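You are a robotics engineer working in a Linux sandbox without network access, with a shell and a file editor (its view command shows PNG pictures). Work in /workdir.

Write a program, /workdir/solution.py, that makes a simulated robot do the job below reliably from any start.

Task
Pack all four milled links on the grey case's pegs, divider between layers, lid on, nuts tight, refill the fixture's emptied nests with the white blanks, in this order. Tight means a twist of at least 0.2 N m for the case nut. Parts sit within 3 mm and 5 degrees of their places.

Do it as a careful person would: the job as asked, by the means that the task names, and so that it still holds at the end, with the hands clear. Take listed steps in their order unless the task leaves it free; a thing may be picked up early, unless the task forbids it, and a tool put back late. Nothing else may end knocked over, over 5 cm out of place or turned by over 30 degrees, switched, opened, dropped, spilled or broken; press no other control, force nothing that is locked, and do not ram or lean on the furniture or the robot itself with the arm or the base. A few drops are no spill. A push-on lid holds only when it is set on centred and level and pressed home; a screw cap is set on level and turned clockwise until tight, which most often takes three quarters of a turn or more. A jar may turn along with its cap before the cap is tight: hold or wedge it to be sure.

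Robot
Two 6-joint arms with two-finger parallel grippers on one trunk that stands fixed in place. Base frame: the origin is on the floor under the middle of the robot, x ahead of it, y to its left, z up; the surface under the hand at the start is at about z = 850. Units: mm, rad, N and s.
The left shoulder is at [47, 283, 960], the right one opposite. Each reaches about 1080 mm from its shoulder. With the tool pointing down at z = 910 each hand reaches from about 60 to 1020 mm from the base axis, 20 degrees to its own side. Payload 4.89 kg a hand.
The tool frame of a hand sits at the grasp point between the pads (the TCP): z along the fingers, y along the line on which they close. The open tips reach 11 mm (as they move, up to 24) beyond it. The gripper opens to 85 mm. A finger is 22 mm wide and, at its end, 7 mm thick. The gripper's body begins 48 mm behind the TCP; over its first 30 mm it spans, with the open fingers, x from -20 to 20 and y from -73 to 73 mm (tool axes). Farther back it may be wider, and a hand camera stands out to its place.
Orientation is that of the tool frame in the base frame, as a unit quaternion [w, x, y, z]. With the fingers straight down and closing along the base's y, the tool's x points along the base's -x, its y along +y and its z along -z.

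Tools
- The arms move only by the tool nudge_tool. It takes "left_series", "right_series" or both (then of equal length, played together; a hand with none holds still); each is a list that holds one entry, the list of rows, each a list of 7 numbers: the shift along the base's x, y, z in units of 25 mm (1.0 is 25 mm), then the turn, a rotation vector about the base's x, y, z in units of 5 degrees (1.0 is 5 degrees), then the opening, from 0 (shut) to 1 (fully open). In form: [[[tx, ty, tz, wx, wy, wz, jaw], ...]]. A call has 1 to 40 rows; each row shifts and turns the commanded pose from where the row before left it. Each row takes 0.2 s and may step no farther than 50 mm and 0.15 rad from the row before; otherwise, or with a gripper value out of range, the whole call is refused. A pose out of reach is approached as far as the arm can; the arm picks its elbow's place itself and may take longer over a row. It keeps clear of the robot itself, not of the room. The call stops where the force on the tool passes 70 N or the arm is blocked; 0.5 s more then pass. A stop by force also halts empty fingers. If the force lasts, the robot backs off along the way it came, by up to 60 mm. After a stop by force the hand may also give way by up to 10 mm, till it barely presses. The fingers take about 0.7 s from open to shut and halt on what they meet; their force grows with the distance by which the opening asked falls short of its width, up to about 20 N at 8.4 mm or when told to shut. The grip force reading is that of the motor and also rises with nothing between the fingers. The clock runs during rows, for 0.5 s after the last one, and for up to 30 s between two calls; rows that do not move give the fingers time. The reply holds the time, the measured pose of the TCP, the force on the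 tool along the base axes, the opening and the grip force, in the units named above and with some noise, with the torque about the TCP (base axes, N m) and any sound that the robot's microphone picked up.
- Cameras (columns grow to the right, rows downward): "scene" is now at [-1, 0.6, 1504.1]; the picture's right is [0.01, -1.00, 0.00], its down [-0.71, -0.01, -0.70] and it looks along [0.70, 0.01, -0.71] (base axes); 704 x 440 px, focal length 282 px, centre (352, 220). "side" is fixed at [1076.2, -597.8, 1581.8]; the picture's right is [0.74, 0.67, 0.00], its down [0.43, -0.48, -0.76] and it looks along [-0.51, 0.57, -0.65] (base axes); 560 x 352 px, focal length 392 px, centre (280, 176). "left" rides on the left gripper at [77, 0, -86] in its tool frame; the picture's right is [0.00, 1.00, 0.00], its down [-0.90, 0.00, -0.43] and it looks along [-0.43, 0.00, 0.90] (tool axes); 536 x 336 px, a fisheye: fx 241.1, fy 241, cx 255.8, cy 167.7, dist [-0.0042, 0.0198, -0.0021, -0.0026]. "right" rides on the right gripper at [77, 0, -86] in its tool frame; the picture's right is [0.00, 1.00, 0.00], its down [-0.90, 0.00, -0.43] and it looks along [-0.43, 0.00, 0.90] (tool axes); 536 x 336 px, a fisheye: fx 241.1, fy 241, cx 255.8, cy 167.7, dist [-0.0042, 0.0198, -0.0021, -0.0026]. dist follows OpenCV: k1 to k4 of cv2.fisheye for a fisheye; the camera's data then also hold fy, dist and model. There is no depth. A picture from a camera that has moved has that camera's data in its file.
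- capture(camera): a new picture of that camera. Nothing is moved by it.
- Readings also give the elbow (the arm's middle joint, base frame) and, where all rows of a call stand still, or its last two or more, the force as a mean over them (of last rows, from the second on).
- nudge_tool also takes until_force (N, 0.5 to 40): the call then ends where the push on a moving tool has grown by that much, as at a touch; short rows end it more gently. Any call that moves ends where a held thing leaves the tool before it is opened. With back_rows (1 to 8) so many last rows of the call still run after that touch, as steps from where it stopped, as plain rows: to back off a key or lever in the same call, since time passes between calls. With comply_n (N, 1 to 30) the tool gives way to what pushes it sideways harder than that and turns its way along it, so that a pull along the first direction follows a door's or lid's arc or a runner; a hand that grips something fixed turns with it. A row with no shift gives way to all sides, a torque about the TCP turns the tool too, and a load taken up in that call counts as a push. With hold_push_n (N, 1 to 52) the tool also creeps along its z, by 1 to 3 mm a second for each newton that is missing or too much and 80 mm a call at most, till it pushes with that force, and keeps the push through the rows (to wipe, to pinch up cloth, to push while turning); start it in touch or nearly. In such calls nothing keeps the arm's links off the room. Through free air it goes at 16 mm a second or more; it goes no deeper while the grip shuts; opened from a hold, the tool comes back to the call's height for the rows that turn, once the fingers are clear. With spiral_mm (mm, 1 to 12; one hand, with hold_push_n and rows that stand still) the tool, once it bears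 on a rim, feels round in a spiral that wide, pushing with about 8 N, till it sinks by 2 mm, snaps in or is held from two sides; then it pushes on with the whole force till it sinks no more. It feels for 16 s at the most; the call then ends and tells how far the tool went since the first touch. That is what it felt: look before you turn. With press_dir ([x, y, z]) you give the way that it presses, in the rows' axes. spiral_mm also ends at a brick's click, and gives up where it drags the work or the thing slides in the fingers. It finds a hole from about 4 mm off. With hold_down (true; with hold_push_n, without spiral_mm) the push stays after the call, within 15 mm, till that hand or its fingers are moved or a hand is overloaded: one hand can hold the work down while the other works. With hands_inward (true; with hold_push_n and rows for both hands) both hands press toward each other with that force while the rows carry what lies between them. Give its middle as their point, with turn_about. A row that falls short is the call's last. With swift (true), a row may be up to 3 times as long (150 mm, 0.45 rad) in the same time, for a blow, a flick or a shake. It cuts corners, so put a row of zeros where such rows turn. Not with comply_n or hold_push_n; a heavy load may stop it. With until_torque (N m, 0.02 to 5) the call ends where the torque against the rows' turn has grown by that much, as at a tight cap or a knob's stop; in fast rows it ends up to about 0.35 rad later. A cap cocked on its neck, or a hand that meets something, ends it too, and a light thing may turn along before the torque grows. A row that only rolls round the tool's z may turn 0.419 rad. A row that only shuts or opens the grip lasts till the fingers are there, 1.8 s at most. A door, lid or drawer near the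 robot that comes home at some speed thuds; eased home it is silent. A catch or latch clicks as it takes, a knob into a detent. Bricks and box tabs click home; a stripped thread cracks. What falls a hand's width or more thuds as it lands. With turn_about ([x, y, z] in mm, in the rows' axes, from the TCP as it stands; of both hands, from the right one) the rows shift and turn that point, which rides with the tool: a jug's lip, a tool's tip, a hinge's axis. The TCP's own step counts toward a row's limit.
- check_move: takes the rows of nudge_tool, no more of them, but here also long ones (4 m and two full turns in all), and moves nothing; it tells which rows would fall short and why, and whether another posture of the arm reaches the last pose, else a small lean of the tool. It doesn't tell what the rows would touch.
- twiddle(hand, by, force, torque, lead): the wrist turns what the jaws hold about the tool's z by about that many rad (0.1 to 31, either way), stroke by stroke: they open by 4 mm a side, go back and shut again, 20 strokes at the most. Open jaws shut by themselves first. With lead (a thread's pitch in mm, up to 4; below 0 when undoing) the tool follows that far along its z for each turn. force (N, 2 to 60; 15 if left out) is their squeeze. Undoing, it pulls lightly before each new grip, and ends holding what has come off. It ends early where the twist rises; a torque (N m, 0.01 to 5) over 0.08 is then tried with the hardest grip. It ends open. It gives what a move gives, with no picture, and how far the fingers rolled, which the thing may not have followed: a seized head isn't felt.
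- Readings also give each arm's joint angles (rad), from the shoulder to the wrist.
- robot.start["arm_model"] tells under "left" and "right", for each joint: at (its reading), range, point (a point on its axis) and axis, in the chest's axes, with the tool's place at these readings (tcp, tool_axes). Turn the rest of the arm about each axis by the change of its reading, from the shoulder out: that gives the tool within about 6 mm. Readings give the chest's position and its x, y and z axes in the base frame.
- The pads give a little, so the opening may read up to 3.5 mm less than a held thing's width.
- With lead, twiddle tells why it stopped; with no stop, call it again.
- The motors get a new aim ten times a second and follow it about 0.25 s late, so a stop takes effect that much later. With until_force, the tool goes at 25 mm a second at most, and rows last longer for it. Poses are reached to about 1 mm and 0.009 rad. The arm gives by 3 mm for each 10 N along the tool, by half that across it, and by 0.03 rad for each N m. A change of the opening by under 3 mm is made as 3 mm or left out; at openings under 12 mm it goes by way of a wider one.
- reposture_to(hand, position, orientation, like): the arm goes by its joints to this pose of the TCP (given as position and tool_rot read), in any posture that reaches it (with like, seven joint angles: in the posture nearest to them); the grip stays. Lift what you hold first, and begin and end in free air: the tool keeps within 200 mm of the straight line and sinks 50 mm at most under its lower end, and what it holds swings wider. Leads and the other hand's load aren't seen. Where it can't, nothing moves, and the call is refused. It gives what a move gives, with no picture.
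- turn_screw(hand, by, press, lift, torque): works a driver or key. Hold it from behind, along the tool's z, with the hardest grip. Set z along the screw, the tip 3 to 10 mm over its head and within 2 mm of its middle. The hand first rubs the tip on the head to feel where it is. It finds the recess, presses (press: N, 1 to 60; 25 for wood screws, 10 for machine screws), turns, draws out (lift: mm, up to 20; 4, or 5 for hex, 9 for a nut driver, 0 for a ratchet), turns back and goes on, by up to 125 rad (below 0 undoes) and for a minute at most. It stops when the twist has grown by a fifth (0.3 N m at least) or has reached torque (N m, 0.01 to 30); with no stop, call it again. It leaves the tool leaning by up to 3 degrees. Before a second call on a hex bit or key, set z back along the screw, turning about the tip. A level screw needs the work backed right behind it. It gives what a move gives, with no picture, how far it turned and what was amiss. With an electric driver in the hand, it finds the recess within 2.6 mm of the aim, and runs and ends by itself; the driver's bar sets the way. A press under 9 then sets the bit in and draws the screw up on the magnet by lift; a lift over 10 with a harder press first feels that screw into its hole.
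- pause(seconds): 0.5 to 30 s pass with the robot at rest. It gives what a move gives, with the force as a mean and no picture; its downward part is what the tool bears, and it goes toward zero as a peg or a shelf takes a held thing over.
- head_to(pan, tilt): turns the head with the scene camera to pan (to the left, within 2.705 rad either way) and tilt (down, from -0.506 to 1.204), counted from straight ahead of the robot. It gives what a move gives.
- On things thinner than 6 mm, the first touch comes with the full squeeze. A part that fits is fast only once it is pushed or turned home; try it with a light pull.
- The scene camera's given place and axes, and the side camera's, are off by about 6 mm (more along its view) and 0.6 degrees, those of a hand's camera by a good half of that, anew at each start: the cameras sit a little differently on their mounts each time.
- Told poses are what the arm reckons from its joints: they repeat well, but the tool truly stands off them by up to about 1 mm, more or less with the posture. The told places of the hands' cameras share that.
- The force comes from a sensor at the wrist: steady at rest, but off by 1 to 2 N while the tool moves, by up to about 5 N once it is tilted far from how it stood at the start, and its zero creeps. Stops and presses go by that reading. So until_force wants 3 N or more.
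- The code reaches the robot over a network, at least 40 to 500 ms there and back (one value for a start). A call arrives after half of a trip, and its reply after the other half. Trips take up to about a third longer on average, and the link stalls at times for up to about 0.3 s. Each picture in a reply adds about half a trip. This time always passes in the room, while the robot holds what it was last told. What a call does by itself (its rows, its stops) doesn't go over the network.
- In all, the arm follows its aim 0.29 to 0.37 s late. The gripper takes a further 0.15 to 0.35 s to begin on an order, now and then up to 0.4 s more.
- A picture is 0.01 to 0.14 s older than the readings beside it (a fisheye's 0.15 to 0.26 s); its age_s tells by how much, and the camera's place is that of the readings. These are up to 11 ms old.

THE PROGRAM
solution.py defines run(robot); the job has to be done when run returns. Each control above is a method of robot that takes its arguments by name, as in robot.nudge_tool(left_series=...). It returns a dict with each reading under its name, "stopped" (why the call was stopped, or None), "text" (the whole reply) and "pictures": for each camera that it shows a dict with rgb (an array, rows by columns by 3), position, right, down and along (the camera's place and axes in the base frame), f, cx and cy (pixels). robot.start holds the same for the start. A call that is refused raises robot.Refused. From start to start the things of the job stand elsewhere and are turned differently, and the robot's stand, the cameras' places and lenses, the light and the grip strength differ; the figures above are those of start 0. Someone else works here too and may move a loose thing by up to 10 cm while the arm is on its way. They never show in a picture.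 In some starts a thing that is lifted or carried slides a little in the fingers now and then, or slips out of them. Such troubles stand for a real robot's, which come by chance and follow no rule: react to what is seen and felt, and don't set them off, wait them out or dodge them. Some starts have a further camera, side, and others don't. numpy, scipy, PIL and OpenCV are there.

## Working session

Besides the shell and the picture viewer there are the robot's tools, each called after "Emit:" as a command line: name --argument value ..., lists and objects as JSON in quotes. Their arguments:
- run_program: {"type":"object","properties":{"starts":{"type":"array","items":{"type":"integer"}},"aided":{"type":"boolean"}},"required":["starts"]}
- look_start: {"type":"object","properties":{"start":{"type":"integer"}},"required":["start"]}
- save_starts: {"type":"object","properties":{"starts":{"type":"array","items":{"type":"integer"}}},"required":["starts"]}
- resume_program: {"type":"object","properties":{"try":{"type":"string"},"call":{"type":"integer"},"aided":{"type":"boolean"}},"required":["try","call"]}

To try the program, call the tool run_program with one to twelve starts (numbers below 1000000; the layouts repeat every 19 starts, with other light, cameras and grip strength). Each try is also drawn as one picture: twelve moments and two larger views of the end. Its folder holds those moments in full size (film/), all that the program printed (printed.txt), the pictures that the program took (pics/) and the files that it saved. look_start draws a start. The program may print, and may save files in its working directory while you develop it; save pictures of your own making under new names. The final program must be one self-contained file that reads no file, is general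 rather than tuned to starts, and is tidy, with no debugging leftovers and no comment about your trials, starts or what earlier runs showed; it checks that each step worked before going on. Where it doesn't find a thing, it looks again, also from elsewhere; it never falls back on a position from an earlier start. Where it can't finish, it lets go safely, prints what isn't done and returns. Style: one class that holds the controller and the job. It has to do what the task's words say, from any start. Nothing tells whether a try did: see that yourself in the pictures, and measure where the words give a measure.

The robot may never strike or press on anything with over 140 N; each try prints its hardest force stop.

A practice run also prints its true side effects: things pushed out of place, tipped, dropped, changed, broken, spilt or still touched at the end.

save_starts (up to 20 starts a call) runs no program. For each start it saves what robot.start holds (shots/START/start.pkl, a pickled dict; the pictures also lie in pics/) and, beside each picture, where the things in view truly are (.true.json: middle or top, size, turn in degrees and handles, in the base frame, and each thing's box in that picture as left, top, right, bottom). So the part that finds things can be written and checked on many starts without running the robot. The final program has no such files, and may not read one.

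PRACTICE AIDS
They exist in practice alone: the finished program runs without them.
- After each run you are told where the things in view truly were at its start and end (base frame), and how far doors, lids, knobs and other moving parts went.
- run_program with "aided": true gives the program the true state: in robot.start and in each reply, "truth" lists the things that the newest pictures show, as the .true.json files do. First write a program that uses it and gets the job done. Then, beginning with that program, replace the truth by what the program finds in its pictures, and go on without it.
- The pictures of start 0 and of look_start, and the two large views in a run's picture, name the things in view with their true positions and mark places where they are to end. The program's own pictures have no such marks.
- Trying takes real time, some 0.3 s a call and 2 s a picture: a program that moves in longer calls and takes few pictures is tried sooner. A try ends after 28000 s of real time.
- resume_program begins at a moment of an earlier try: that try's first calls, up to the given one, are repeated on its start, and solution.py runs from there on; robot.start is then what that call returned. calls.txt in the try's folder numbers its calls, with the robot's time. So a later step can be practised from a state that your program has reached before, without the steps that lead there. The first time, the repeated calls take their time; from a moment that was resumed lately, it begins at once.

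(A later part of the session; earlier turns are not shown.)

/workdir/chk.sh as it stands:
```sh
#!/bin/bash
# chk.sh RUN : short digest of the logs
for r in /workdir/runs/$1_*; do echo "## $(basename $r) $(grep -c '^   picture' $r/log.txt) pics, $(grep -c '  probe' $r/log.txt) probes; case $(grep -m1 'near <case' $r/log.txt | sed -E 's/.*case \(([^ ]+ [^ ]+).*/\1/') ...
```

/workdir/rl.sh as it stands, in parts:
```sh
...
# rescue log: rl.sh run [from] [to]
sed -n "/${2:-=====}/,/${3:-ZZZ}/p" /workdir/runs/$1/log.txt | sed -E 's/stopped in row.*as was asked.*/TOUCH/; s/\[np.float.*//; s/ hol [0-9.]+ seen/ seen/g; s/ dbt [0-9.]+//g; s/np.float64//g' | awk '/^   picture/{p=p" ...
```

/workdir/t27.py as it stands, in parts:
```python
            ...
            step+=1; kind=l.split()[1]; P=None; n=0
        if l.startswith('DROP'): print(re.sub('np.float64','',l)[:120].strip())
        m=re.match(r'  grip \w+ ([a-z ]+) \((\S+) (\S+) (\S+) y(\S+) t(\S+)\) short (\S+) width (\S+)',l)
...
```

Emit:
run_program --starts '[108,109,110,111,112,113,114,115,116,117,118,119]'

```text
start 108: the program ran to its end; ended at 816 s after 350 calls; force stops 0; side effects: none; picture: runs/026_start108/film.png
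truly, at the start (base frame, mm): milled link middle [806.0, -49.0, 935.0], turned 0.0 degrees; milled link middle [806.0, 307.0, 935.0], turned 0.0 degrees; milled link middle [638.0, -500.0, 862.0], turned -2.0 degrees; milled link middle [706.0, -500.0, 862.0], turned 3.0 degrees; case divider middle [501.0, -24.0, 860.0], turned 84.0 degrees; case lid middle [479.0, -355.0, 861.0], turned 126.0 degrees; case nut middle [493.0, -190.0, 858.0], turned -23.0 degrees; case nut middle [517.0, -140.0, 858.0], turned -18.0 degrees; white blank middle [492.0, 98.0, 858.0], turned 106.0 degrees; white blank middle [493.0, 221.0, 858.0], turned 99.0 degrees; aluminium blank middle [638.0, -330.0, 862.0], turned 2.0 degrees; link case middle [655.0, -175.0, 879.0], turned 0.0 degrees; aluminium blank middle [706.0, -327.0, 862.0], turned -3.0 degrees
truly, at the end (base frame, mm): milled link middle [686.0, -176.0, 881.0], turned -1.0 degrees; milled link middle [629.0, -175.0, 881.0], turned 179.0 degrees; milled link middle [628.0, -174.0, 862.0], turned -1.0 degrees; milled link middle [686.0, -175.0, 862.0], turned -1.0 degrees; case divider middle [658.0, -175.0, 880.0], turned -1.0 degrees; case lid middle [657.0, -175.0, 904.0], turned -1.0 degrees; case nut middle [739.0, -176.0, 905.0], turned -155.0 degrees; case nut middle [575.0, -173.0, 905.0], turned 61.0 degrees; white blank middle [806.0, -49.0, 935.0], turned 180.0 degrees; white blank middle [805.0, 307.0, 935.0], turned 0.0 degrees; aluminium blank middle [638.0, -330.0, 862.0], turned 2.0 degrees; aluminium blank middle [706.0, -327.0, 862.0], turned -3.0 degrees
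truly, parts that move: vise screw turns from 0 (shut) to 1080 (open) degrees: 0 at the start, 0 to 0 on the way, 0 at the end; sliding jaw slides from -1 (shut) to 12 (open) mm: 0.1 at the start, 0.1 to 0.1 on the way, 0.1 at the end; near left ball plunger slides from 0 (shut) to 2 (open) mm: -0 at the start, -0 to -0 on the way, -0 at the end
The job is done.

start 109: the program ran to its end; ended at 810 s after 350 calls; force stops 0; side effects: none; picture: runs/026_start109/film.png
truly, at the start (base frame, mm): milled link middle [856.0, 101.0, 935.0], turned 0.0 degrees; milled link middle [856.0, 457.0, 935.0], turned 0.0 degrees; milled link middle [688.0, -350.0, 862.0], turned -2.0 degrees; milled link middle [756.0, -350.0, 862.0], turned 3.0 degrees; case divider middle [546.0, 140.0, 860.0], turned 91.0 degrees; case lid middle [527.0, -186.0, 861.0], turned 98.0 degrees; case nut middle [561.0, -25.0, 858.0], turned -3.0 degrees; case nut middle [492.0, 24.0, 858.0], turned -116.0 degrees; white blank middle [511.0, 253.0, 858.0], turned 85.0 degrees; white blank middle [491.0, 323.0, 858.0], turned 78.0 degrees
truly, at the end (base frame, mm): milled link middle [736.0, -26.0, 881.0], turned -1.0 degrees; milled link middle [678.0, -24.0, 881.0], turned 179.0 degrees; milled link middle [735.0, -25.0, 862.0], turned -1.0 degrees; milled link middle [677.0, -24.0, 862.0], turned -1.0 degrees; case divider middle [707.0, -25.0, 880.0], turned 179.0 degrees; case lid middle [707.0, -24.0, 904.0], turned -1.0 degrees; case nut middle [788.0, -26.0, 905.0], turned -104.0 degrees; case nut middle [624.0, -23.0, 905.0], turned -37.0 degrees; white blank middle [856.0, 457.0, 935.0], turned 0.0 degrees; white blank middle [856.0, 101.0,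 935.0], turned 180.0 degrees
truly, parts that move: vise screw turns from 0 (shut) to 1080 (open) degrees: 0 at the start, 0 to 0 on the way, 0 at the end; sliding jaw slides from -1 (shut) to 12 (open) mm: 0.1 at the start, 0.1 to 0.1 on the way, 0.1 at the end; spindle guard turns from 0 (shut) to 100 (open) degrees: 0 at the start, 0 to 0 on the way, 0 at the end; near left ball plunger slides from 0 (shut) to 2 (open) mm: -0 at the start, -0 to -0 on the way, -0 at the end
The job is done.

start 110: the program ran to its end; ended at 735 s after 331 calls; force stops 0; side effects: none; picture: runs/026_start110/film.png
truly, at the start (base frame, mm): milled link middle [856.0, -49.0, 935.0], turned 0.0 degrees; milled link middle [856.0, 307.0, 935.0], turned 0.0 degrees; milled link middle [688.0, -500.0, 862.0], turned -2.0 degrees; milled link middle [756.0, -500.0, 862.0], turned 3.0 degrees; case divider middle [553.0, -12.0, 860.0], turned 92.0 degrees; case lid middle [437.0, -263.0, 861.0], turned 94.0 degrees; case nut middle [550.0, -198.0, 858.0], turned -6.0 degrees; case nut middle [512.0, -130.0, 858.0], turned -3.0 degrees; white blank middle [560.0, 101.0, 858.0], turned 82.0 degrees; white blank middle [554.0, 214.0, 858.0], turned 161.0 degrees; aluminium blank middle [688.0, -330.0, 862.0], turned 2.0 degrees; link case middle [705.0, -175.0, 879.0], turned 0.0 degrees; aluminium blank middle [756.0, -327.0, 862.0], turned -3.0 degrees
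truly, at the end (base frame, mm): milled link middle [735.0, -176.0, 881.0], turned -1.0 degrees; milled link middle [677.0, -175.0, 881.0], turned 179.0 degrees; milled link middle [734.0, -175.0, 862.0], turned -1.0 degrees; milled link middle [676.0, -175.0, 862.0], turned -1.0 degrees; case divider middle [706.0, -175.0, 880.0], turned -1.0 degrees; case lid middle [705.0, -175.0, 904.0], turned -1.0 degrees; case nut middle [623.0, -174.0, 905.0], turned 71.0 degrees; case nut middle [787.0, -176.0, 905.0], turned -106.0 degrees; white blank middle [856.0, 307.0, 935.0], turned 0.0 degrees; white blank middle [856.0, -49.0, 935.0], turned 180.0 degrees; aluminium blank middle [688.0, -330.0, 862.0], turned 2.0 degrees
truly, parts that move: vise screw turns from 0 (shut) to 1080 (open) degrees: 0 at the start, 0 to 0 on the way, 0 at the end; sliding jaw slides from -1 (shut) to 12 (open) mm: 0.1 at the start, 0.1 to 0.1 on the way, 0.1 at the end; spindle guard turns from 0 (shut) to 100 (open) degrees: 0 at the start, 0 to 0 on the way, 0 at the end; near left ball plunger slides from 0 (shut) to 2 (open) mm: -0 at the start, -0 to -0 on the way, -0 at the end
The job is done.

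start 111: the program ran to its end; ended at 654 s after 336 calls; force stops 0; side effects: none; picture: runs/026_start111/film.png
truly, at the start (base frame, mm): milled link middle [806.0, 101.0, 935.0], turned 0.0 degrees; milled link middle [806.0, 457.0, 935.0], turned 0.0 degrees; milled link middle [638.0, -350.0, 862.0], turned -2.0 degrees; milled link middle [706.0, -350.0, 862.0], turned 3.0 degrees; case divider middle [484.0, 121.0, 860.0], turned 92.0 degrees; case lid middle [476.0, -221.0, 861.0], turned 74.0 degrees; case nut middle [509.0, -68.0, 858.0], turned 9.0 degrees; case nut middle [512.0, 10.0, 858.0], turned 2.0 degrees; white blank middle [458.0, 251.0, 858.0], turned 79.0 degrees; white blank middle [515.0, 346.0, 858.0], turned 90.0 degrees; aluminium blank middle [638.0, -180.0, 862.0], turned 2.0 degrees; aluminium blank middle [706.0, -177.0, 862.0], turned -3.0 degrees; link case middle [655.0, -25.0, 879.0], turned 0.0 degrees; tray for blanks middle [745.0, -180.0, 861.0], turned 0.0 degrees; aluminium blank middle [774.0, -180.0, 862.0], turned 1.0 degrees; tray for milled parts middle [745.0, -350.0, 861.0], turned 0.0 degrees
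truly, at the end (base frame, mm): milled link middle [684.0, -26.0, 881.0], turned -1.0 degrees; milled link middle [627.0, -26.0, 881.0], turned 179.0 degrees; milled link middle [626.0, -26.0, 862.0], turned -1.0 degrees; milled link middle [684.0, -26.0, 862.0], turned -1.0 degrees; case divider middle [655.0, -26.0, 880.0], turned 179.0 degrees; case lid middle [655.0, -27.0, 904.0], turned -1.0 degrees; case nut middle [736.0, -27.0, 905.0], turned -95.0 degrees; case nut middle [572.0, -25.0, 905.0], turned 79.0 degrees; white blank middle [805.0, 457.0, 935.0], turned 0.0 degrees; white blank middle [806.0, 101.0, 935.0], turned 180.0 degrees
truly, parts that move: sliding jaw slides from -1 (shut) to 12 (open) mm: 0.1 at the start, 0.1 to 0.1 on the way, 0.1 at the end; spindle guard turns from 0 (shut) to 100 (open) degrees: 0 at the start, 0 to 0 on the way, 0 at the end; near left ball plunger slides from 0 (shut) to 2 (open) mm: -0 at the start, -0 to -0 on the way, -0 at the end
The job is done.

start 112: the program ran to its end; ended at 744 s after 331 calls; force stops 0; side effects: none; picture: runs/026_start112/film.png
truly, at the start (base frame, mm): milled link middle [856.0, 1.0, 935.0], turned 0.0 degrees; milled link middle [856.0, 357.0, 935.0], turned 0.0 degrees; milled link middle [688.0, -450.0, 862.0], turned -2.0 degrees; milled link middle [756.0, -450.0, 862.0], turned 3.0 degrees; case divider middle [564.0, 39.0, 860.0], turned 103.0 degrees; case lid middle [533.0, -311.0, 861.0], turned 100.0 degrees; case nut middle [486.0, -127.0, 858.0], turned 11.0 degrees; case nut middle [518.0, -76.0, 858.0], turned 36.0 degrees; white blank middle [513.0, 153.0, 858.0], turned -97.0 degrees; white blank middle [572.0, 247.0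, 858.0], turned 85.0 degrees; aluminium blank middle [688.0, -280.0, 862.0], turned 2.0 degrees; link case middle [705.0, -125.0, 879.0], turned 0.0 degrees; aluminium blank middle [756.0, -277.0, 862.0], turned -3.0 degrees; tray for blanks middle [795.0, -280.0, 861.0], turned 0.0 degrees; aluminium blank middle [824.0, -280.0, 862.0], turned 1.0 degrees; four-nest fixture middle [866.0, 185.0, 922.0], turned 0.0 degrees
truly, at the end (base frame, mm): milled link middle [734.0, -126.0, 881.0], turned -1.0 degrees; milled link middle [676.0, -126.0, 881.0], turned 180.0 degrees; milled link middle [734.0, -125.0, 862.0], turned 0.0 degrees; milled link middle [676.0, -125.0, 862.0], turned 0.0 degrees; case divider middle [705.0, -125.0, 880.0], turned 0.0 degrees; case lid middle [705.0, -126.0, 904.0], turned 0.0 degrees; case nut middle [623.0, -125.0, 905.0], turned 90.0 degrees; case nut middle [787.0, -126.0, 905.0], turned -66.0 degrees; white blank middle [857.0, 1.0, 935.0], turned 0.0 degrees; white blank middle [856.0, 357.0, 935.0], turned 0.0 degrees; aluminium blank middle [688.0, -280.0, 862.0], turned 2.0 degrees
truly, parts that move: vise screw turns from 0 (shut) to 1080 (open) degrees: 0 at the start, 0 to 0 on the way, 0 at the end; sliding jaw slides from -1 (shut) to 12 (open) mm: 0.1 at the start, 0.1 to 0.1 on the way, 0.1 at the end; spindle guard turns from 0 (shut) to 100 (open) degrees: 0 at the start, 0 to 0 on the way, 0 at the end; near left ball plunger slides from 0 (shut) to 2 (open) mm: -0 at the start, -0 to -0 on the way, -0 at the end
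The job is done.

start 113: the program ran to its end; ended at 857 s after 397 calls; force stops 0; side effects: none; picture: runs/026_start113/film.png
truly, at the start (base frame, mm): milled link middle [906.0, 1.0, 935.0], turned 0.0 degrees; milled link middle [906.0, 357.0, 935.0], turned 0.0 degrees; milled link middle [738.0, -450.0, 862.0], turned -2.0 degrees; milled link middle [806.0, -450.0, 862.0], turned 3.0 degrees; case divider middle [617.0, 23.0, 860.0], turned 91.0 degrees; case lid middle [578.0, -320.0, 861.0], turned 93.0 degrees; case nut middle [538.0, -95.0, 858.0], turned -24.0 degrees; case nut middle [597.0, -79.0, 858.0], turned 12.0 degrees; white blank middle [594.0, 137.0, 858.0], turned 91.0 degrees; white blank middle [614.0, 260.0, 858.0], turned 71.0 degrees; aluminium blank middle [738.0, -280.0, 862.0], turned 2.0 degrees; link case middle [755.0, -125.0, 879.0], turned 0.0 degrees; aluminium blank middle [806.0, -277.0, 862.0], turned -3.0 degrees
truly, at the end (base frame, mm): milled link middle [785.0, -125.0, 881.0], turned -1.0 degrees; milled link middle [728.0, -124.0, 881.0], turned 179.0 degrees; milled link middle [785.0, -124.0, 862.0], turned 0.0 degrees; milled link middle [727.0, -124.0, 862.0], turned -1.0 degrees; case divider middle [756.0, -124.0, 880.0], turned -1.0 degrees; case lid middle [757.0, -124.0, 904.0], turned -1.0 degrees; case nut middle [674.0, -124.0, 905.0], turned 56.0 degrees; case nut middle [838.0, -125.0, 905.0], turned -87.0 degrees; white blank middle [905.0, 357.0, 935.0], turned 0.0 degrees; white blank middle [906.0, 1.0, 935.0], turned 180.0 degrees
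truly, parts that move: vise screw turns from 0 (shut) to 1080 (open) degrees: 0 at the start, 0 to 0 on the way, 0 at the end; sliding jaw slides from -1 (shut) to 12 (open) mm: 0.1 at the start, 0.1 to 0.1 on the way, 0.1 at the end; spindle guard turns from 0 (shut) to 100 (open) degrees: 0 at the start, 0 to 0 on the way, 0 at the end; near left ball plunger slides from 0 (shut) to 2 (open) mm: -0 at the start, -0 to -0 on the way, -0 at the end
Setback: the divider slipped out of the fingers.
Setback: the blank slipped out of the fingers.
The job is done.

start 114: the program ran to its end; ended at 699 s after 363 calls; force stops 0; side effects: none; picture: runs/026_start114/film.png
truly, at the start (base frame, mm): milled link middle [806.0, 101.0, 935.0], turned 0.0 degrees; milled link middle [806.0, 457.0, 935.0], turned 0.0 degrees; milled link middle [638.0, -350.0, 862.0], turned -2.0 degrees; milled link middle [706.0, -350.0, 862.0], turned 3.0 degrees; case divider middle [504.0, 128.0, 860.0], turned 97.0 degrees; case lid middle [446.0, -186.0, 861.0], turned -90.0 degrees; case nut middle [454.0, -60.0, 858.0], turned -12.0 degrees; case nut middle [521.0, 12.0, 858.0], turned -14.0 degrees; white blank middle [523.0, 254.0, 858.0], turned -67.0 degrees; white blank middle [458.0, 345.0, 858.0], turned 66.0 degrees; aluminium blank middle [638.0, -180.0, 862.0], turned 2.0 degrees; spindle guard middle [706.0, 648.0, 1343.0], turned to 0.0 degrees (shut 0.0, open 100.0); aluminium blank middle [865.0, 457.0, 935.0], turned 0.0 degrees; four-nest fixture middle [816.0, 285.0, 922.0], turned 0.0 degrees; aluminium blank middle [706.0, -177.0, 862.0], turned -3.0 degrees; link case middle [655.0, -25.0, 879.0], turned 0.0 degrees
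truly, at the end (base frame, mm): milled link middle [685.0, -27.0, 881.0], turned -1.0 degrees; milled link middle [627.0, -27.0, 881.0], turned 180.0 degrees; milled link middle [626.0, -26.0, 862.0], turned -1.0 degrees; milled link middle [685.0, -27.0, 862.0], turned -1.0 degrees; case divider middle [656.0, -27.0, 880.0], turned 180.0 degrees; case lid middle [656.0, -27.0, 904.0], turned 179.0 degrees; case nut middle [737.0, -27.0, 905.0], turned -115.0 degrees; case nut middle [573.0, -26.0, 905.0], turned 70.0 degrees; white blank middle [806.0, 457.0, 935.0], turned -180.0 degrees; white blank middle [805.0, 101.0, 935.0], turned 180.0 degrees
truly, parts that move: spindle guard turns from 0 (shut) to 100 (open) degrees: 0 at the start, 0 to 0 on the way, 0 at the end; vise screw turns from 0 (shut) to 1080 (open) degrees: 0 at the start, 0 to 0 on the way, 0 at the end; sliding jaw slides from -1 (shut) to 12 (open) mm: 0.1 at the start, 0.1 to 0.1 on the way, 0.1 at the end; near left ball plunger slides from 0 (shut) to 2 (open) mm: -0 at the start, -0 to -0 on the way, -0 at the end
The job is done.

start 115: the program ran to its end; ended at 791 s after 401 calls; force stops 0; side effects: none; picture: runs/026_start115/film.png
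truly, at the start (base frame, mm): milled link middle [856.0, 51.0, 935.0], turned 0.0 degrees; milled link middle [856.0, 407.0, 935.0], turned 0.0 degrees; milled link middle [688.0, -400.0, 862.0], turned -2.0 degrees; milled link middle [756.0, -400.0, 862.0], turned 3.0 degrees; case divider middle [545.0, 80.0, 860.0], turned 94.0 degrees; case lid middle [560.0, -295.0, 861.0], turned 89.0 degrees; case nut middle [554.0, -113.0, 858.0], turned -37.0 degrees; case nut middle [519.0, -40.0, 858.0], turned 146.0 degrees; white blank middle [555.0, 188.0, 858.0], turned 95.0 degrees; white blank middle [574.0, 301.0, 858.0], turned 63.0 degrees; aluminium blank middle [688.0, -230.0, 862.0], turned 2.0 degrees; link case middle [705.0, -75.0, 879.0], turned 0.0 degrees; aluminium blank middle [756.0, -227.0, 862.0], turned -3.0 degrees; tray for blanks middle [795.0, -230.0, 861.0], turned 0.0 degrees; aluminium blank middle [824.0, -230.0, 862.0], turned 1.0 degrees
truly, at the end (base frame, mm): milled link middle [734.0, -76.0, 881.0], turned 180.0 degrees; milled link middle [677.0, -77.0, 881.0], turned 180.0 degrees; milled link middle [677.0, -76.0, 862.0], turned -1.0 degrees; milled link middle [734.0, -77.0, 862.0], turned 0.0 degrees; case divider middle [705.0, -76.0, 880.0], turned 180.0 degrees; case lid middle [706.0, -76.0, 904.0], turned 0.0 degrees; case nut middle [788.0, -77.0, 905.0], turned -146.0 degrees; case nut middle [624.0, -76.0, 905.0], turned -136.0 degrees; white blank middle [856.0, 407.0, 935.0], turned 0.0 degrees; white blank middle [856.0, 51.0, 935.0], turned 180.0 degrees
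truly, parts that move: vise screw turns from 0 (shut) to 1080 (open) degrees: 0 at the start, 0 to 0 on the way, 0 at the end; sliding jaw slides from -1 (shut) to 12 (open) mm: 0.1 at the start, 0.1 to 0.1 on the way, 0.1 at the end; spindle guard turns from 0 (shut) to 100 (open) degrees: 0 at the start, 0 to 0 on the way, 0 at the end; near left ball plunger slides from 0 (shut) to 2 (open) mm: -0 at the start, -0 to -0 on the way, -0 at the end
Setback: the link slipped out of the fingers.
The job is done.

start 116: the program ran to its end; ended at 768 s after 362 calls; force stops 0; side effects: none; picture: runs/026_start116/film.png
truly, at the start (base frame, mm): milled link middle [806.0, 101.0, 935.0], turned 0.0 degrees; milled link middle [806.0, 457.0, 935.0], turned 0.0 degrees; milled link middle [638.0, -350.0, 862.0], turned -2.0 degrees; milled link middle [706.0, -350.0, 862.0], turned 3.0 degrees; case divider middle [484.0, 129.0, 860.0], turned 105.0 degrees; case lid middle [506.0, -249.0, 861.0], turned 85.0 degrees; case nut middle [519.0, -84.0, 858.0], turned -20.0 degrees; case nut middle [492.0, 2.0, 858.0], turned 28.0 degrees; white blank middle [493.0, 259.0, 858.0], turned 103.0 degrees; white blank middle [467.0, 324.0, 858.0], turned 96.0 degrees; aluminium blank middle [638.0, -180.0, 862.0], turned 2.0 degrees; link case middle [655.0, -25.0, 879.0], turned 0.0 degrees; four-nest fixture middle [816.0, 285.0, 922.0], turned 0.0 degrees; aluminium blank middle [706.0, -177.0, 862.0], turned -3.0 degrees
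truly, at the end (base frame, mm): milled link middle [687.0, -27.0, 881.0], turned -1.0 degrees; milled link middle [629.0, -26.0, 881.0], turned 179.0 degrees; milled link middle [628.0, -25.0, 862.0], turned -1.0 degrees; milled link middle [686.0, -26.0, 862.0], turned -1.0 degrees; case divider middle [657.0, -26.0, 880.0], turned 179.0 degrees; case lid middle [658.0, -26.0, 904.0], turned -1.0 degrees; case nut middle [575.0, -24.0, 905.0], turned 54.0 degrees; case nut middle [739.0, -28.0, 905.0], turned -75.0 degrees; white blank middle [806.0, 457.0, 935.0], turned 0.0 degrees; white blank middle [806.0, 101.0, 935.0], turned 180.0 degrees
truly, parts that move: vise screw turns from 0 (shut) to 1080 (open) degrees: 0 at the start, 0 to 0 on the way, 0 at the end; sliding jaw slides from -1 (shut) to 12 (open) mm: 0.1 at the start, 0.1 to 0.1 on the way, 0.1 at the end; spindle guard turns from 0 (shut) to 100 (open) degrees: 0 at the start, 0 to 0 on the way, 0 at the end; near left ball plunger slides from 0 (shut) to 2 (open) mm: -0 at the start, -0 to -0 on the way, -0 at the end
The job is done.

start 117: the program ran to its end; ended at 714 s after 342 calls; force stops 0; side effects: none; picture: runs/026_start117/film.png
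truly, at the start (base frame, mm): milled link middle [906.0, 1.0, 935.0], turned 0.0 degrees; milled link middle [906.0, 357.0, 935.0], turned 0.0 degrees; milled link middle [738.0, -450.0, 862.0], turned -2.0 degrees; milled link middle [806.0, -450.0, 862.0], turned 3.0 degrees; case divider middle [598.0, 36.0, 860.0], turned 101.0 degrees; case lid middle [593.0, -322.0, 861.0], turned 78.0 degrees; case nut middle [545.0, -111.0, 858.0], turned 10.0 degrees; case nut middle [592.0, -122.0, 858.0], turned -14.0 degrees; white blank middle [566.0, 149.0, 858.0], turned 88.0 degrees; white blank middle [584.0, 236.0, 858.0], turned 86.0 degrees; aluminium blank middle [738.0, -280.0, 862.0], turned 2.0 degrees; link case middle [755.0, -125.0, 879.0], turned 0.0 degrees; aluminium blank middle [806.0, -277.0, 862.0], turned -3.0 degrees
truly, at the end (base frame, mm): milled link middle [785.0, -126.0, 881.0], turned 0.0 degrees; milled link middle [727.0, -126.0, 881.0], turned 180.0 degrees; milled link middle [785.0, -126.0, 862.0], turned 0.0 degrees; milled link middle [727.0, -126.0, 862.0], turned 0.0 degrees; case divider middle [756.0, -126.0, 880.0], turned 0.0 degrees; case lid middle [757.0, -126.0, 904.0], turned 0.0 degrees; case nut middle [838.0, -126.0, 905.0], turned -93.0 degrees; case nut middle [674.0, -126.0, 905.0], turned 64.0 degrees; white blank middle [906.0, 357.0, 935.0], turned 0.0 degrees; white blank middle [906.0, 1.0, 935.0], turned 180.0 degrees
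truly, parts that move: vise screw turns from 0 (shut) to 1080 (open) degrees: 0 at the start, 0 to 0 on the way, 0 at the end; sliding jaw slides from -1 (shut) to 12 (open) mm: 0.1 at the start, 0.1 to 0.1 on the way, 0.1 at the end; near left ball plunger slides from 0 (shut) to 2 (open) mm: -0 at the start, -0 to -0 on the way, -0 at the end; spindle guard turns from 0 (shut) to 100 (open) degrees: 0 at the start, 0 to 0 on the way, 0 at the end
The job is done.

start 118: the program ran to its end; ended at 610 s after 312 calls; force stops 0; side effects: none; picture: runs/026_start118/film.png
truly, at the start (base frame, mm): milled link middle [856.0, 101.0, 935.0], turned 0.0 degrees; milled link middle [856.0, 457.0, 935.0], turned 0.0 degrees; milled link middle [688.0, -350.0, 862.0], turned -2.0 degrees; milled link middle [756.0, -350.0, 862.0], turned 3.0 degrees; case divider middle [564.0, 135.0, 860.0], turned 106.0 degrees; case lid middle [483.0, -186.0, 861.0], turned 100.0 degrees; case nut middle [506.0, 18.0, 858.0], turned -30.0 degrees; case nut middle [572.0, 3.0, 858.0], turned -16.0 degrees; white blank middle [553.0, 268.0, 858.0], turned 86.0 degrees; white blank middle [563.0, 330.0, 858.0], turned 96.0 degrees; aluminium blank middle [688.0, -180.0, 862.0], turned 2.0 degrees; link case middle [705.0, -25.0, 879.0], turned 0.0 degrees; aluminium blank middle [756.0, -177.0, 862.0], turned -3.0 degrees; tray for blanks middle [795.0, -180.0, 861.0], turned 0.0 degrees; aluminium blank middle [824.0, -180.0, 862.0], turned 1.0 degrees
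truly, at the end (base frame, mm): milled link middle [736.0, -26.0, 881.0], turned -1.0 degrees; milled link middle [678.0, -25.0, 881.0], turned 179.0 degrees; milled link middle [735.0, -26.0, 862.0], turned 0.0 degrees; milled link middle [677.0, -25.0, 862.0], turned -1.0 degrees; case divider middle [706.0, -26.0, 880.0], turned 179.0 degrees; case lid middle [706.0, -26.0, 904.0], turned -1.0 degrees; case nut middle [366.0, 114.0, 863.0], turned 0.0 degrees; case nut middle [788.0, -26.0, 905.0], turned -117.0 degrees; white blank middle [553.0, 268.0, 858.0], turned 86.0 degrees; white blank middle [563.0, 330.0, 858.0], turned 96.0 degrees
truly, parts that move: vise screw turns from 0 (shut) to 1080 (open) degrees: 0 at the start, 0 to 0 on the way, 0 at the end; sliding jaw slides from -1 (shut) to 12 (open) mm: 0.1 at the start, 0.1 to 0.1 on the way, 0.1 at the end; spindle guard turns from 0 (shut) to 100 (open) degrees: 0 at the start, 0 to 0 on the way, 0 at the end; near left ball plunger slides from 0 (shut) to 2 (open) mm: -0 at the start, -0 to -0 on the way, -0 at the end
Setback: the fingers did not get hold of the nut.
Setback: the left arm was stopped on its way.
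Setback: the left arm was stopped on its way.
Setback: the left arm was stopped on its way.
Setback: the left arm was stopped on its way.
Setback: the left arm was stopped on its way.
Setback: the left arm was stopped on its way.
Setback: the left arm was stopped on its way.
Setback: the left arm was stopped on its way.
Setback: the left arm was stopped on its way.
Setback: the left arm was stopped on its way.
Setback: the left arm was stopped on its way.
Setback: the left arm was stopped on its way.
Setback: the left arm was stopped on its way.
Setback: the left arm was stopped on its way.
Stopped: too many setbacks. Not done: the near nut, the right blank, the left blank.

start 119: the program ran to its end; ended at 670 s after 345 calls; force stops 0; side effects: none; picture: runs/026_start119/film.png
truly, at the start (base frame, mm): milled link middle [856.0, 1.0, 935.0], turned 0.0 degrees; milled link middle [856.0, 357.0, 935.0], turned 0.0 degrees; milled link middle [688.0, -450.0, 862.0], turned -2.0 degrees; milled link middle [756.0, -450.0, 862.0], turned 3.0 degrees; case divider middle [572.0, 31.0, 860.0], turned -31.0 degrees; case lid middle [538.0, -311.0, 861.0], turned 95.0 degrees; case nut middle [523.0, -146.0, 858.0], turned 30.0 degrees; case nut middle [519.0, -86.0, 858.0], turned 6.0 degrees; white blank middle [550.0, 155.0, 858.0], turned 90.0 degrees; white blank middle [526.0, 265.0, 858.0], turned 74.0 degrees; aluminium blank middle [688.0, -280.0, 862.0], turned 2.0 degrees; aluminium blank middle [756.0, -277.0, 862.0], turned -3.0 degrees; link case middle [705.0, -125.0, 879.0], turned 0.0 degrees; tray for blanks middle [795.0, -280.0, 861.0], turned 0.0 degrees; aluminium blank middle [824.0, -280.0, 862.0], turned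 1.0 degrees; tray for milled parts middle [795.0, -450.0, 861.0], turned 0.0 degrees
truly, at the end (base frame, mm): milled link middle [735.0, -126.0, 881.0], turned -1.0 degrees; milled link middle [678.0, -126.0, 881.0], turned 179.0 degrees; milled link middle [734.0, -126.0, 862.0], turned -1.0 degrees; milled link middle [677.0, -126.0, 862.0], turned -1.0 degrees; case divider middle [706.0, -126.0, 880.0], turned 179.0 degrees; case lid middle [706.0, -126.0, 904.0], turned -1.0 degrees; case nut middle [623.0, -125.0, 905.0], turned 107.0 degrees; case nut middle [787.0, -127.0, 905.0], turned -66.0 degrees; white blank middle [856.0, 357.0, 935.0], turned 0.0 degrees; white blank middle [856.0, 1.0, 935.0], turned 180.0 degrees; aluminium blank middle [688.0, -280.0, 862.0], turned 2.0 degrees
truly, parts that move: vise screw turns from 0 (shut) to 1080 (open) degrees: 0 at the start, 0 to 0 on the way, 0 at the end; sliding jaw slides from -1 (shut) to 12 (open) mm: 0.1 at the start, 0.1 to 0.1 on the way, 0.1 at the end; spindle guard turns from 0 (shut) to 100 (open) degrees: 0 at the start, 0 to 0 on the way, 0 at the end; near left ball plunger slides from 0 (shut) to 2 (open) mm: -0 at the start, -0 to -0 on the way, -0 at the end
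The job is done.
```

```bash
cd /workdir; sed -n '/===== nut None/,$p' runs/026_start118/log.txt | awk '/===== nut/{n++} n==2' | sed 's/np.float64//g' | grep -v STATE | cut -c1-260 | head -50; ./chk.sh 026 | grep -v "on its way" | cut -c1-170
```

```text
===== nut None 521.0 call 269
  sightings <nut (921.4 545.6 852.5 y-0.00 t0.00) sup 0.55 hol 0.75 seen 0.60 dbt 2.39>
   move left (921.4 545.6 977.4 y-0.00 t0.00) -> (920.0 411.5 955.3 y-0.91 t1.38) [-0.4, -0.3, 1.2] 85.0 stopped in row 21 (left hand): the arm was blocked (forearm on something outside); the commanded pose is now the measured one
   move left (905.0 411.5 970.3 y-0.91 t1.38) -> (905.5 410.9 963.6 y-1.02 t1.90) [-0.6, 0.0, -0.2] 85.0 
!!!!! SETBACK the left arm was stopped on its way call 273 None
  sightings <nut (921.4 545.6 852.5 y-0.00 t0.00) sup 0.55 hol 0.75 seen 0.60 dbt 2.39>
   move left (905.5 365.9 978.5 y-1.02 t1.90) -> (905.8 367.1 984.1 y-0.80 t1.38) [-0.4, 0.8, -0.2] 85.0 
   move left (921.4 545.6 977.4 y-0.00 t0.00) -> (919.3 415.0 954.9 y-1.26 t1.53) [-2.7, -1.6, 8.8] 85.0 stopped in row 8 (left hand): the arm was blocked (forearm on something outside); the commanded pose is now the measured one
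   move left (904.3 415.0 969.9 y-1.26 t1.53) -> (903.8 414.7 961.5 y-1.25 t2.09) [-0.6, 0.1, 0.2] 85.0 
!!!!! SETBACK the left arm was stopped on its way call 276 None
  sightings <nut (921.4 545.6 852.5 y-0.00 t0.00) sup 0.55 hol 0.75 seen 0.60 dbt 2.39>
   move left (903.8 364.7 978.2 y-1.25 t2.09) -> (904.1 365.4 985.9 y-1.26 t1.51) [-0.8, 0.0, -0.2] 85.0 
   move left (921.4 545.6 977.4 y-0.00 t0.00) -> (920.4 416.6 955.3 y-1.02 t1.44) [-1.0, -0.5, 2.9] 85.0 stopped in row 8 (left hand): the arm was blocked (forearm on something outside); the commanded pose is now the measured one
   move left (905.4 416.6 970.3 y-1.02 t1.44) -> (905.6 415.8 959.9 y-1.02 t2.11) [-0.5, 0.0, 0.0] 85.0 
!!!!! SETBACK the left arm was stopped on its way call 279 None
  sightings <nut (921.4 545.6 852.5 y-0.00 t0.00) sup 0.55 hol 0.75 seen 0.60 dbt 2.39>
   move left (905.6 365.8 978.5 y-1.02 t2.11) -> (905.0 365.3 991.0 y-1.03 t1.28) [-0.9, -0.9, 1.3] 85.0 
   move left (921.4 545.6 977.4 y-0.00 t0.00) -> (922.0 430.9 954.6 y-0.34 t1.75) [2.0, 0.4, 6.4] 85.8 stopped in row 7 (left hand): the arm was blocked (forearm on something outside); the commanded pose is now the measured one
   move left (907.0 430.9 969.6 y-0.34 t1.75) -> (907.5 432.0 952.0 y-0.58 t2.88) [0.2, 0.3, 17.8] 86.1 stopped in row 1 (left hand): the arm was blocked (forearm on something outside); the commanded pose is now the measured one
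!!!!! SETBACK the left arm was stopped on its way call 282 None
  sightings <nut (921.4 545.6 852.5 y-0.00 t0.00) sup 0.55 hol 0.75 seen 0.60 dbt 2.39>
   move left (907.5 367.0 978.3 y-0.58 t2.88) -> (907.4 429.4 953.2 y-0.15 t3.59) [1.9, 0.0, 5.9] 86.1 stopped in row 2 (left hand): the arm was blocked (forearm on something outside); the commanded pose is now the measured one
   move left (892.4 429.4 968.2 y-0.15 t3.59) -> (892.2 428.6 953.8 y-0.38 t4.45) [0.9, -0.6, 3.0] 85.8 
!!!!! SETBACK the left arm was stopped on its way call 284 None
  sightings <nut (921.4 545.6 852.5 y-0.00 t0.00) sup 0.55 hol 0.75 seen 0.60 dbt 2.39>
   move left (892.2 368.6 979.1 y-0.38 t4.45) -> (891.6 427.9 953.8 y0.07 t4.81) [-0.6, 1.0, 9.3] 85.8 stopped in row 2 (left hand): the arm was blocked (forearm on something outside); the commanded pose is now the measured one
   move left (876.6 427.9 968.8 y0.07 t4.81) -> (875.1 430.6 951.2 y-0.43 t6.09) [3.5, 1.7, 8.8] 86.1 stopped in row 1 (left hand): the arm was blocked (forearm on something outside); the commanded pose is now the measured one
!!!!! SETBACK the left arm was stopped on its way call 286 None
  sightings <nut (921.4 545.6 852.5 y-0.00 t0.00) sup 0.55 hol 0.75 seen 0.60 dbt 2.39>
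   SOUND call 287 heard: click
   move left (921.4 545.6 977.4 y-0.00 t0.00) -> (920.5 414.2 955.0 y-0.92 t1.37) [-1.0, -0.1, 0.4] 85.0 stopped in row 7 (left hand): the arm was blocked (forearm on something outside); the commanded pose is now the measured one
   move left (905.5 414.2 970.0 y-0.92 t1.37) -> (905.7 413.6 963.7 y-0.91 t1.72) [-0.7, 0.0, 0.2] 85.0 
!!!!! SETBACK the left arm was stopped on its way call 289 None
  sightings <nut (921.4 545.6 852.5 y-0.00 t0.00) sup 0.55 hol 0.75 seen 0.60 dbt 2.39>
   move left (905.7 368.6 977.9 y-0.91 t1.72) -> (905.5 369.7 983.7 y-0.80 t1.37) [-1.0, -0.3, -0.2] 85.0 
   move left (921.4 545.6 977.4 y-0.00 t0.00) -> (920.2 415.5 954.9 y-0.80 t1.53) [-2.8, -0.8, 7.5] 85.0 stopped in row 8 (left hand): the arm was blocked (forearm on something outside); the commanded pose is now the measured one
   move left (905.2 415.5 969.9 y-0.80 t1.53) -> (904.9 414.7 962.0 y-0.91 t1.98) [-0.6, 0.0, 0.0] 85.0 
!!!!! SETBACK the left arm was stopped on its way call 292 None
  sightings <nut (921.4 545.6 852.5 y-0.00 t0.00) sup 0.55 hol 0.75 seen 0.60 dbt 2.39>
   move left (904.9 364.7 978.1 y-0.91 t1.98) -> (905.1 365.7 986.3 y-0.80 t1.51) [-0.6, -0.4, 0.6] 85.0 
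   move left (921.4 545.6 977.4 y-0.00 t0.00) -> (919.8 414.9 954.9 y-0.80 t1.20) [-1.0, -0.2, 2.6] 85.0 stopped in row 8 (left hand): the arm was blocked (forearm on something outside); the commanded pose is now the measured one
   move left (904.8 414.9 969.9 y-0.80 t1.20) -> (904.3 414.3 962.4 y-0.91 t1.67) [-0.6, -0.1, 0.1] 85.0 
!!!!! SETBACK the left arm was stopped on its way call 295 None
  sightings <nut (921.4 545.6 852.5 y-0.00 t0.00) sup 0.55 hol 0.75 seen 0.60 dbt 2.39>
   move left (904.3 364.3 978.2 y-0.91 t1.67) -> (904.6 364.5 984.5 y-0.80 t1.31) [-1.0, 0.1, -0.4] 85.0 
   move left (921.4 545.6 977.4 y-0.00 t0.00) -> (919.6 414.8 955.1 y-1.14 t1.23) [-2.2, -2.5, 7.1] 85.0 stopped in row 8 (left hand): the arm was blocked (forearm on something outside); the commanded pose is now the measured one
   move left (904.6 414.8 970.1 y-1.14 t1.23) -> (904.6 414.1 962.2 y-1.25 t1.70) [-0.4, 0.0, 0.4] 85.0 
!!!!! SETBACK the left arm was stopped on its way call 298 None
  sightings <nut (921.4 545.6 852.5 y-0.00 t0.00) sup 0.55 hol 0.75 seen 0.60 dbt 2.39>
   move left (904.6 364.1 978.3 y-1.25 t1.70) -> (905.5 363.7 985.5 y-1.03 t1.23) [-1.1, 0.1, 0.7] 85.0 
## 026_start108 61 pics, 11 probes; case 655.4 -175.3 -> 658.5 -172.6 y-0.90; torque 0.34 0.34 0.24 0.34 0.34 0.24 ; nuts 0.92:5.71 0.94:-0.8 0.96:5.15 0.90:-0.51 
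## 026_start109 63 pics, 10 probes; case 704.3 -24.6 -> 705.7 -23.8 y-1.35; torque 0.34 0.34 0.24 0.34 0.34 0.24 ; nuts 0.96:5.7 0.80:-0.15 0.98:5. 0.90:-1.05 
## 026_start110 61 pics, 10 probes; case 705.1 -175.4 -> 705.5 -174.9 y-0.75; torque 0.34 0.34 ; nuts 0.98:5.17 0.96:-0.86 0.96:5.11 0.88:-0.91 
## 026_start111 61 pics, 10 probes; case 655.4 -24.9 -> 654.6 -26.5 y-0.98; torque 0.34 0.34 ; nuts 0.96:5.03 0.90:-1.05 0.94:5.19 0.94:-0.76 
## 026_start112 61 pics, 10 probes; case 704.9 -124.5 -> 705.1 -125.3 y-0.24; torque 0.34 0.34 ; nuts 0.98:5.43 0.94:-1.19 0.96:5.54 0.96:-0.26 
## 026_start113 72 pics, 10 probes; case 755.2 -124.4 -> 756.3 -123.3 y-0.62; torque 0.34 0.34 0.24 0.34 0.34 0.24 ; nuts 0.94:5.76 0.96:-0.29 0.90:5.98 1.00:-0.91 
!!!!! SETBACK the divider slipped out of the fingers call 110 (591.5 -34.3 901.8 y-115.16 t0.13)
!!!!! SETBACK the blank slipped out of the fingers call 340 (613.0 260.3 873.8 y-18.78 t0.01)
## 026_start114 67 pics, 13 probes; case 655.4 -25.8 -> 655.7 -27.9 y-0.53; torque 0.34 0.34 ; nuts 0.94:5.33 0.98:-1.02 0.88:6. 0.90:-0.25 
## 026_start115 68 pics, 11 probes; case 703.9 -74.9 -> 705.6 -76.8 y-0.52; torque 0.34 0.34 ; nuts 0.92:5.75 0.90:-0.35 0.94:6.1 0.88:-0.24 
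!!!!! SETBACK the link slipped out of the fingers call 128 (746.4 -40.6 955.9 y89.90 t0.13)
## 026_start116 64 pics, 16 probes; case 655.8 -25.4 -> 657.3 -26.2 y-1.63; torque 0.34 0.34 ; nuts 0.98:6.32 0.84:-0.15 0.96:5.29 0.88:-1.25 
## 026_start117 63 pics, 11 probes; case 754.6 -126.1 -> 756.6 -126.3 y0.12; torque 0.34 0.34 ; nuts 0.98:6.07 0.92:-0.13 0.92:5.87 0.86:0.03 
## 026_start118 52 pics, 7 probes; case 705.1 -24.7 -> 707.7 -25.4 y-0.79; torque 0.34 ; nuts 0.96:5.31 0.90:-0.03 
!!!!! SETBACK the fingers did not get hold of the nut call 180 (507.0 19.1 850.7 y-0.00 t0.00)
   SOUND call 287 heard: click
!!!!! STOPPED too many setbacks
## 026_start119 62 pics, 11 probes; case 704.3 -125.8 -> 705.7 -126.2 y-0.83; torque 0.34 0.34 ; nuts 0.94:5.42 0.96:-0.7 0.94:5.25 1.00:-1.21 
```

```bash
cd /workdir && sed -n '/===== nut None/,$p' runs/026_start118/log.txt | awk '/===== nut/{n++} n==1' | sed 's/np.float64//g; s/stopped in row.*as was asked.*/TOUCH/' | grep -v "STATE\|   roll" | cut -c1-300 | head -60
```

```text
===== nut None 306.9 call 171
  sightings <nut (508.2 19.2 848.2 y0.00 t0.00) sup 0.86 hol 1.00 seen 0.60 dbt 1.82> <nut (573.1 2.5 850.7 y0.00 t0.00) sup 0.84 hol 1.00 seen 0.61 dbt 1.63> <nut (921.4 545.6 852.5 y-0.00 t0.00) sup 0.55 hol 0.75 seen 0.60 dbt 2.39>
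   picture 42 right (507.7 19.2 947.3 y-0.23 t0.11) 85.0 t 311.9
  pick look right False <nut (507.0 19.2 850.7 y0.00 t0.00) sup 0.94 hol 0.94 seen 0.63 dbt 0.12> <nut (572.8 3.6 850.7 y0.00 t0.00) sup 0.90 hol 0.69 seen 0.61 dbt 0.18> <nut (476.4 134.9 850.7 y0.00 t0.00) sup 0.57 hol 0.69 seen 0.60 dbt 0.23>
   picture 43 right (507.2 19.5 908.1 y0.34 t0.11) 85.0 t 314.8
  pick look right True <nut (507.0 19.1 850.7 y-0.00 t0.00) sup 1.00 hol 1.00 seen 0.63 dbt 0.11> <nut (572.8 3.3 850.7 y-0.00 t0.01) sup 1.00 hol 1.00 seen 0.59 dbt 0.21>
  grip right nut (507.0 19.1 878.3 y-0.00 t0.00) short 1.2 width 0.0 33.9 [0.3, 0.3, 0.1]
!!!!! SETBACK the fingers did not get hold of the nut call 180 (507.0 19.1 850.7 y-0.00 t0.00)
   picture 44 left (521.8 -22.3 950.3 y0.09 t9.87) 84.7 t 331.8
   picture 45 left (571.1 58.3 941.5 y0.09 t9.87) 84.7 t 333.9
   brass [(array([573.,   3., 862.]), np.float32(0.45)), (array([565.,  41., 850.]), np.float32(0.37))]
  inspect [507.  19.] <nut (572.4 3.8 851.1 y0.05 t3.88) sup 0.92 hol 0.88 seen 0.63 dbt 0.38>0.90RL <nut (557.4 42.8 851.2 y21.30 t9.90) sup 0.87 hol 0.95 seen 0.46 dbt 0.48>0.72RNL
  seize <nut on edge (557.1 43.2 847.6 y21.33 t26.46) sup 0.88 hol 0.00 seen 0.31 dbt 1.81> ('left', (27.8), ('(570.6 48.4 876.7 y21.33 t26.46)', 10, 0.6))
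  grip left nut on edge (570.6 48.4 876.7 y21.33 t26.46) short 0.9 width 25.2 44.0 [-1.6, -0.2, 0.7]
   move left (365.8 120.0 868.5 y89.81 t0.10) -> (365.7 119.6 882.1 y89.84 t0.11) [0.2, 0.1, 1.4] 25.2 TOUCH
  laid nut on edge 365.89131331120575 120 -1.4
  grip left nut on edge (365.9 105.5 878.2 y90.00 t32.00) short 0.4 width 25.2 43.9 [-0.1, 0.6, -0.3]
   move left (365.9 134.2 858.5 y90.02 t58.00) -> (366.1 134.1 880.7 y90.03 t57.95) [-2.0, -0.2, 3.6] 25.2 TOUCH
  laid nut 365.89131331120575 120 7.2
   picture 46 left (366.3 119.4 951.0 y90.00 t0.16) 85.0 t 380.2
  pick look left False
  sightings <nut (573.1 2.5 850.7 y0.00 t0.00) sup 0.84 hol 1.00 seen 0.61 dbt 1.63> <nut (921.4 545.6 852.5 y-0.00 t0.00) sup 0.55 hol 0.75 seen 0.60 dbt 2.39>
   picture 47 right (572.6 2.5 949.5 y0.34 t0.00) 85.0 t 388.9
  pick look right False <nut (572.6 2.9 850.7 y0.00 t0.00) sup 0.98 hol 1.00 seen 0.63 dbt 0.12>
   picture 48 right (572.5 2.7 907.6 y0.34 t0.00) 85.0 t 391.9
  pick look right True <nut (572.7 3.2 850.7 y-0.00 t0.00) sup 1.00 hol 1.00 seen 0.63 dbt 0.11> <nut (527.5 113.9 850.7 y0.00 t0.00) sup 0.60 hol 0.81 seen 0.61 dbt 0.25>
  grip right nut (572.7 3.2 878.2 y-0.00 t0.00) short 1.0 width 25.2 43.6 [-0.1, 0.1, 0.2]
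   picture 49 right (789.0 -60.8 953.2 y-89.68 t0.16) 25.2 t 404.8
  held <nut (789.5 -60.6 926.4 y-89.45 t1.26) sup 0.92 hol 0.94 seen 0.44 dbt 0.26> change [-0.05  0.53 -0.19 -1.26 -0.22  0.  ] [(0.92), (0.94), (0.16), (0.21)]
  held level <nut (790.0 -60.3 926.6 y-89.45 t0.16) sup 0.89 hol 1.00 seen 0.45 dbt 0.20> change [-0.33  1.01  0.02 -0.    0.   -0.  ]
  near <closed case (707.0 -25.1 850.4 y-0.47 t0.11) sup 0.91 hol 0.00 seen 0.95 dbt 0.09>
  seat (788.9 -25.8 903.0 y-0.47 t0.11)
   settle 1 0.35
   move right (788.0 -26.2 924.6 y-90.04 t0.07) -> (788.1 -25.9 930.5 y-90.16 t0.26) [-0.1, 0.6, 0.4] 25.2 TOUCH
  probe 0 0 short 0.89 off [0.18 0.33] [-0.1, 0.6, 0.4] [-0.07, 0.01, 0.02]
   picture 50 right (787.8 -25.8 953.7 y-89.92 t0.26) 85.0 t 415.7
  near <closed case (707.4 -25.3 850.6 y-0.70 t0.12) sup 0.83 hol 0.00 seen 0.90 dbt 0.11>
  placed <nut (789.4 -25.8 903.4 y-0.70 t0.13) sup 0.94 hol 0.94 seen 0.61 dbt 0.18> [ 0.15  0.54  0.08 -0.02 -0.01 -0.  ]
   picture 51 right (789.1 -26.6 955.8 y-90.00 t0.26) 85.0 t 418.2
  near <closed case (707.3 -25.3 850.7 y-0.59 t0.10) sup 0.79 hol 0.00 seen 0.91 dbt 0.11>
  tight nut <nut (789.3 -26.0 903.1 y-0.59 t0.79) sup 0.96 hol 1.00 seen 0.62 dbt 0.24> [ 0.11  0.11  5.31 -0.74 -0.17  0.  ]
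   move left (649.6 25.8 917.5 y89.99 t42.01) -> (649.8 25.5 922.5 y90.05 t42.20) [-1.4, 0.1, 2.7] 0.0 TOUCH
  holding (649.7 25.9 923.5 y90.00 t42.00) (649.7 25.4 922.3 y89.95 t42.20) [-4.0, -0.2, 15.4]
  try torque 0.34
   move left (650.3 95.4 1002.2 y89.94 t42.17) -> (649.8 95.9 996.1 y90.01 t41.84) [-2.4, -0.5, 2.0] 0.0 
   picture 52 right (789.0 -26.7 955.7 y-89.60 t0.16) 84.7 t 521.0
  near <closed case (707.7 -25.4 850.6 y-0.79 t0.09) sup 0.81 hol 0.00 seen 0.92 dbt 0.11>
  tight nut <nut (789.8 -26.4 897.7 y-0.79 t1.00) sup 0.90 hol 1.00 seen 0.62 dbt 0.25> [ 0.16  0.17 -0.03 -0.99  0.03 -0.  ]
```

```bash
cd /workdir && python3 crop.py 1.2 2 026_start118:43 026_start118:44 026_start118:45 026_start118:46; cat t28.py; cat crop.py | head -20
```

```text
from rv import *
import time
S.trace=lambda *a: print(re.sub(r' dbt [0-9.]+','',' '.join(map(str,a)))[:400]) if 'inspect' in a[0] else None
def load(run,n):
    P=fix(state(run,n)); P.first_views=[view(P,run,k) for k,_ in P.firsts]
    for v in P.first_views: v.disturbed=P.disturbed
    P.first_views[0].disturbed.append(('link',P.nests['left nest'])); return P
for run,n,pics,c,pairs in (('022_start15',5,(66,84,82),(849,307),((66,84),(65,66),(82,84))),('022_start2',5,(76,85,80),(800,430),((76,85),(91,85),(79,80)))):
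    P=load(run,n); print(run)
    for k in ():
        t=time.time(); r=P.ranked(P.fallen_poses(view(P,run,k),'link',np.array(c),70)); print(k,round(time.time()-t,1),[S.show(f) for f in r[:2]])
    for pr in pairs:
        it=iter([view(P,run,k) for k in pr]); P.look_over=lambda *a:next(it)
        f=P.inspect(NS(kind='link',seat=lambda:S.frame()),'link',np.array(c,float),[])
        print('   ->',pr,f and S.six_of(S.frame(yaw=90)@f.pose).round(1), f and (lambda p:p and (p.hand,p.note,round(p.merit,1)))(P.plan_rescue(f)))
P=load('022_start15',5); p=P.plan_rescue(NS(kind='bar on edge',pose=S.frame(864,307,927,-90))); print(p.hand,p.note,p.merit)
P=load('022_start2',4); P.case=S.frame(655.3,-25.5,849.7); p=P.plan_rescue(NS(kind='link',pose=S.frame(721.7,62.4,874.4,-89.8)@S.turn((0,-29.3,0)))); print(p.hand,p.note,p.merit)
# crop.py out scale cols run:pic:x0:y0:x1:y1 ...
import sys,glob,cv2,numpy as np
def picfile(run,n):
    fs=sorted(f for f in glob.glob(f'/workdir/runs/{run}/pics/*.png') if not f.split('/')[-1].startswith('000')); fs.sort(key=lambda f:int(f.split('/')[-1].split('_')[0]))
    return fs[n-1]
if __name__=='__main__':
    sc=float(sys.argv[1]); cols=int(sys.argv[2]); ims=[]
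    for a in sys.argv[3:]:
        run,n,*b=a.split(':'); im=cv2.imread(picfile(run,int(n)))
        if b: x0,y0,x1,y1=map(int,b); im=im[y0:y1,x0:x1]
        im=cv2.resize(im,None,fx=sc,fy=sc,interpolation=cv2.INTER_CUBIC); cv2.putText(im,run[-7:]+' '+n,(4,14),0,.45,(0,255,255),1); ims.append(im)
    h=max(i.shape[0] for i in ims); w=max(i.shape[1] for i in ims)
    ims=[cv2.copyMakeBorder(i,0,h-i.shape[0],0,w-i.shape[1],0) for i in ims]
    while len(ims)%cols: ims.append(ims[0]*0)
    cv2.imwrite('/workdir/v/a.png',np.vstack([np.hstack(ims[i:i+cols]) for i in range(0,len(ims),cols)]))
```

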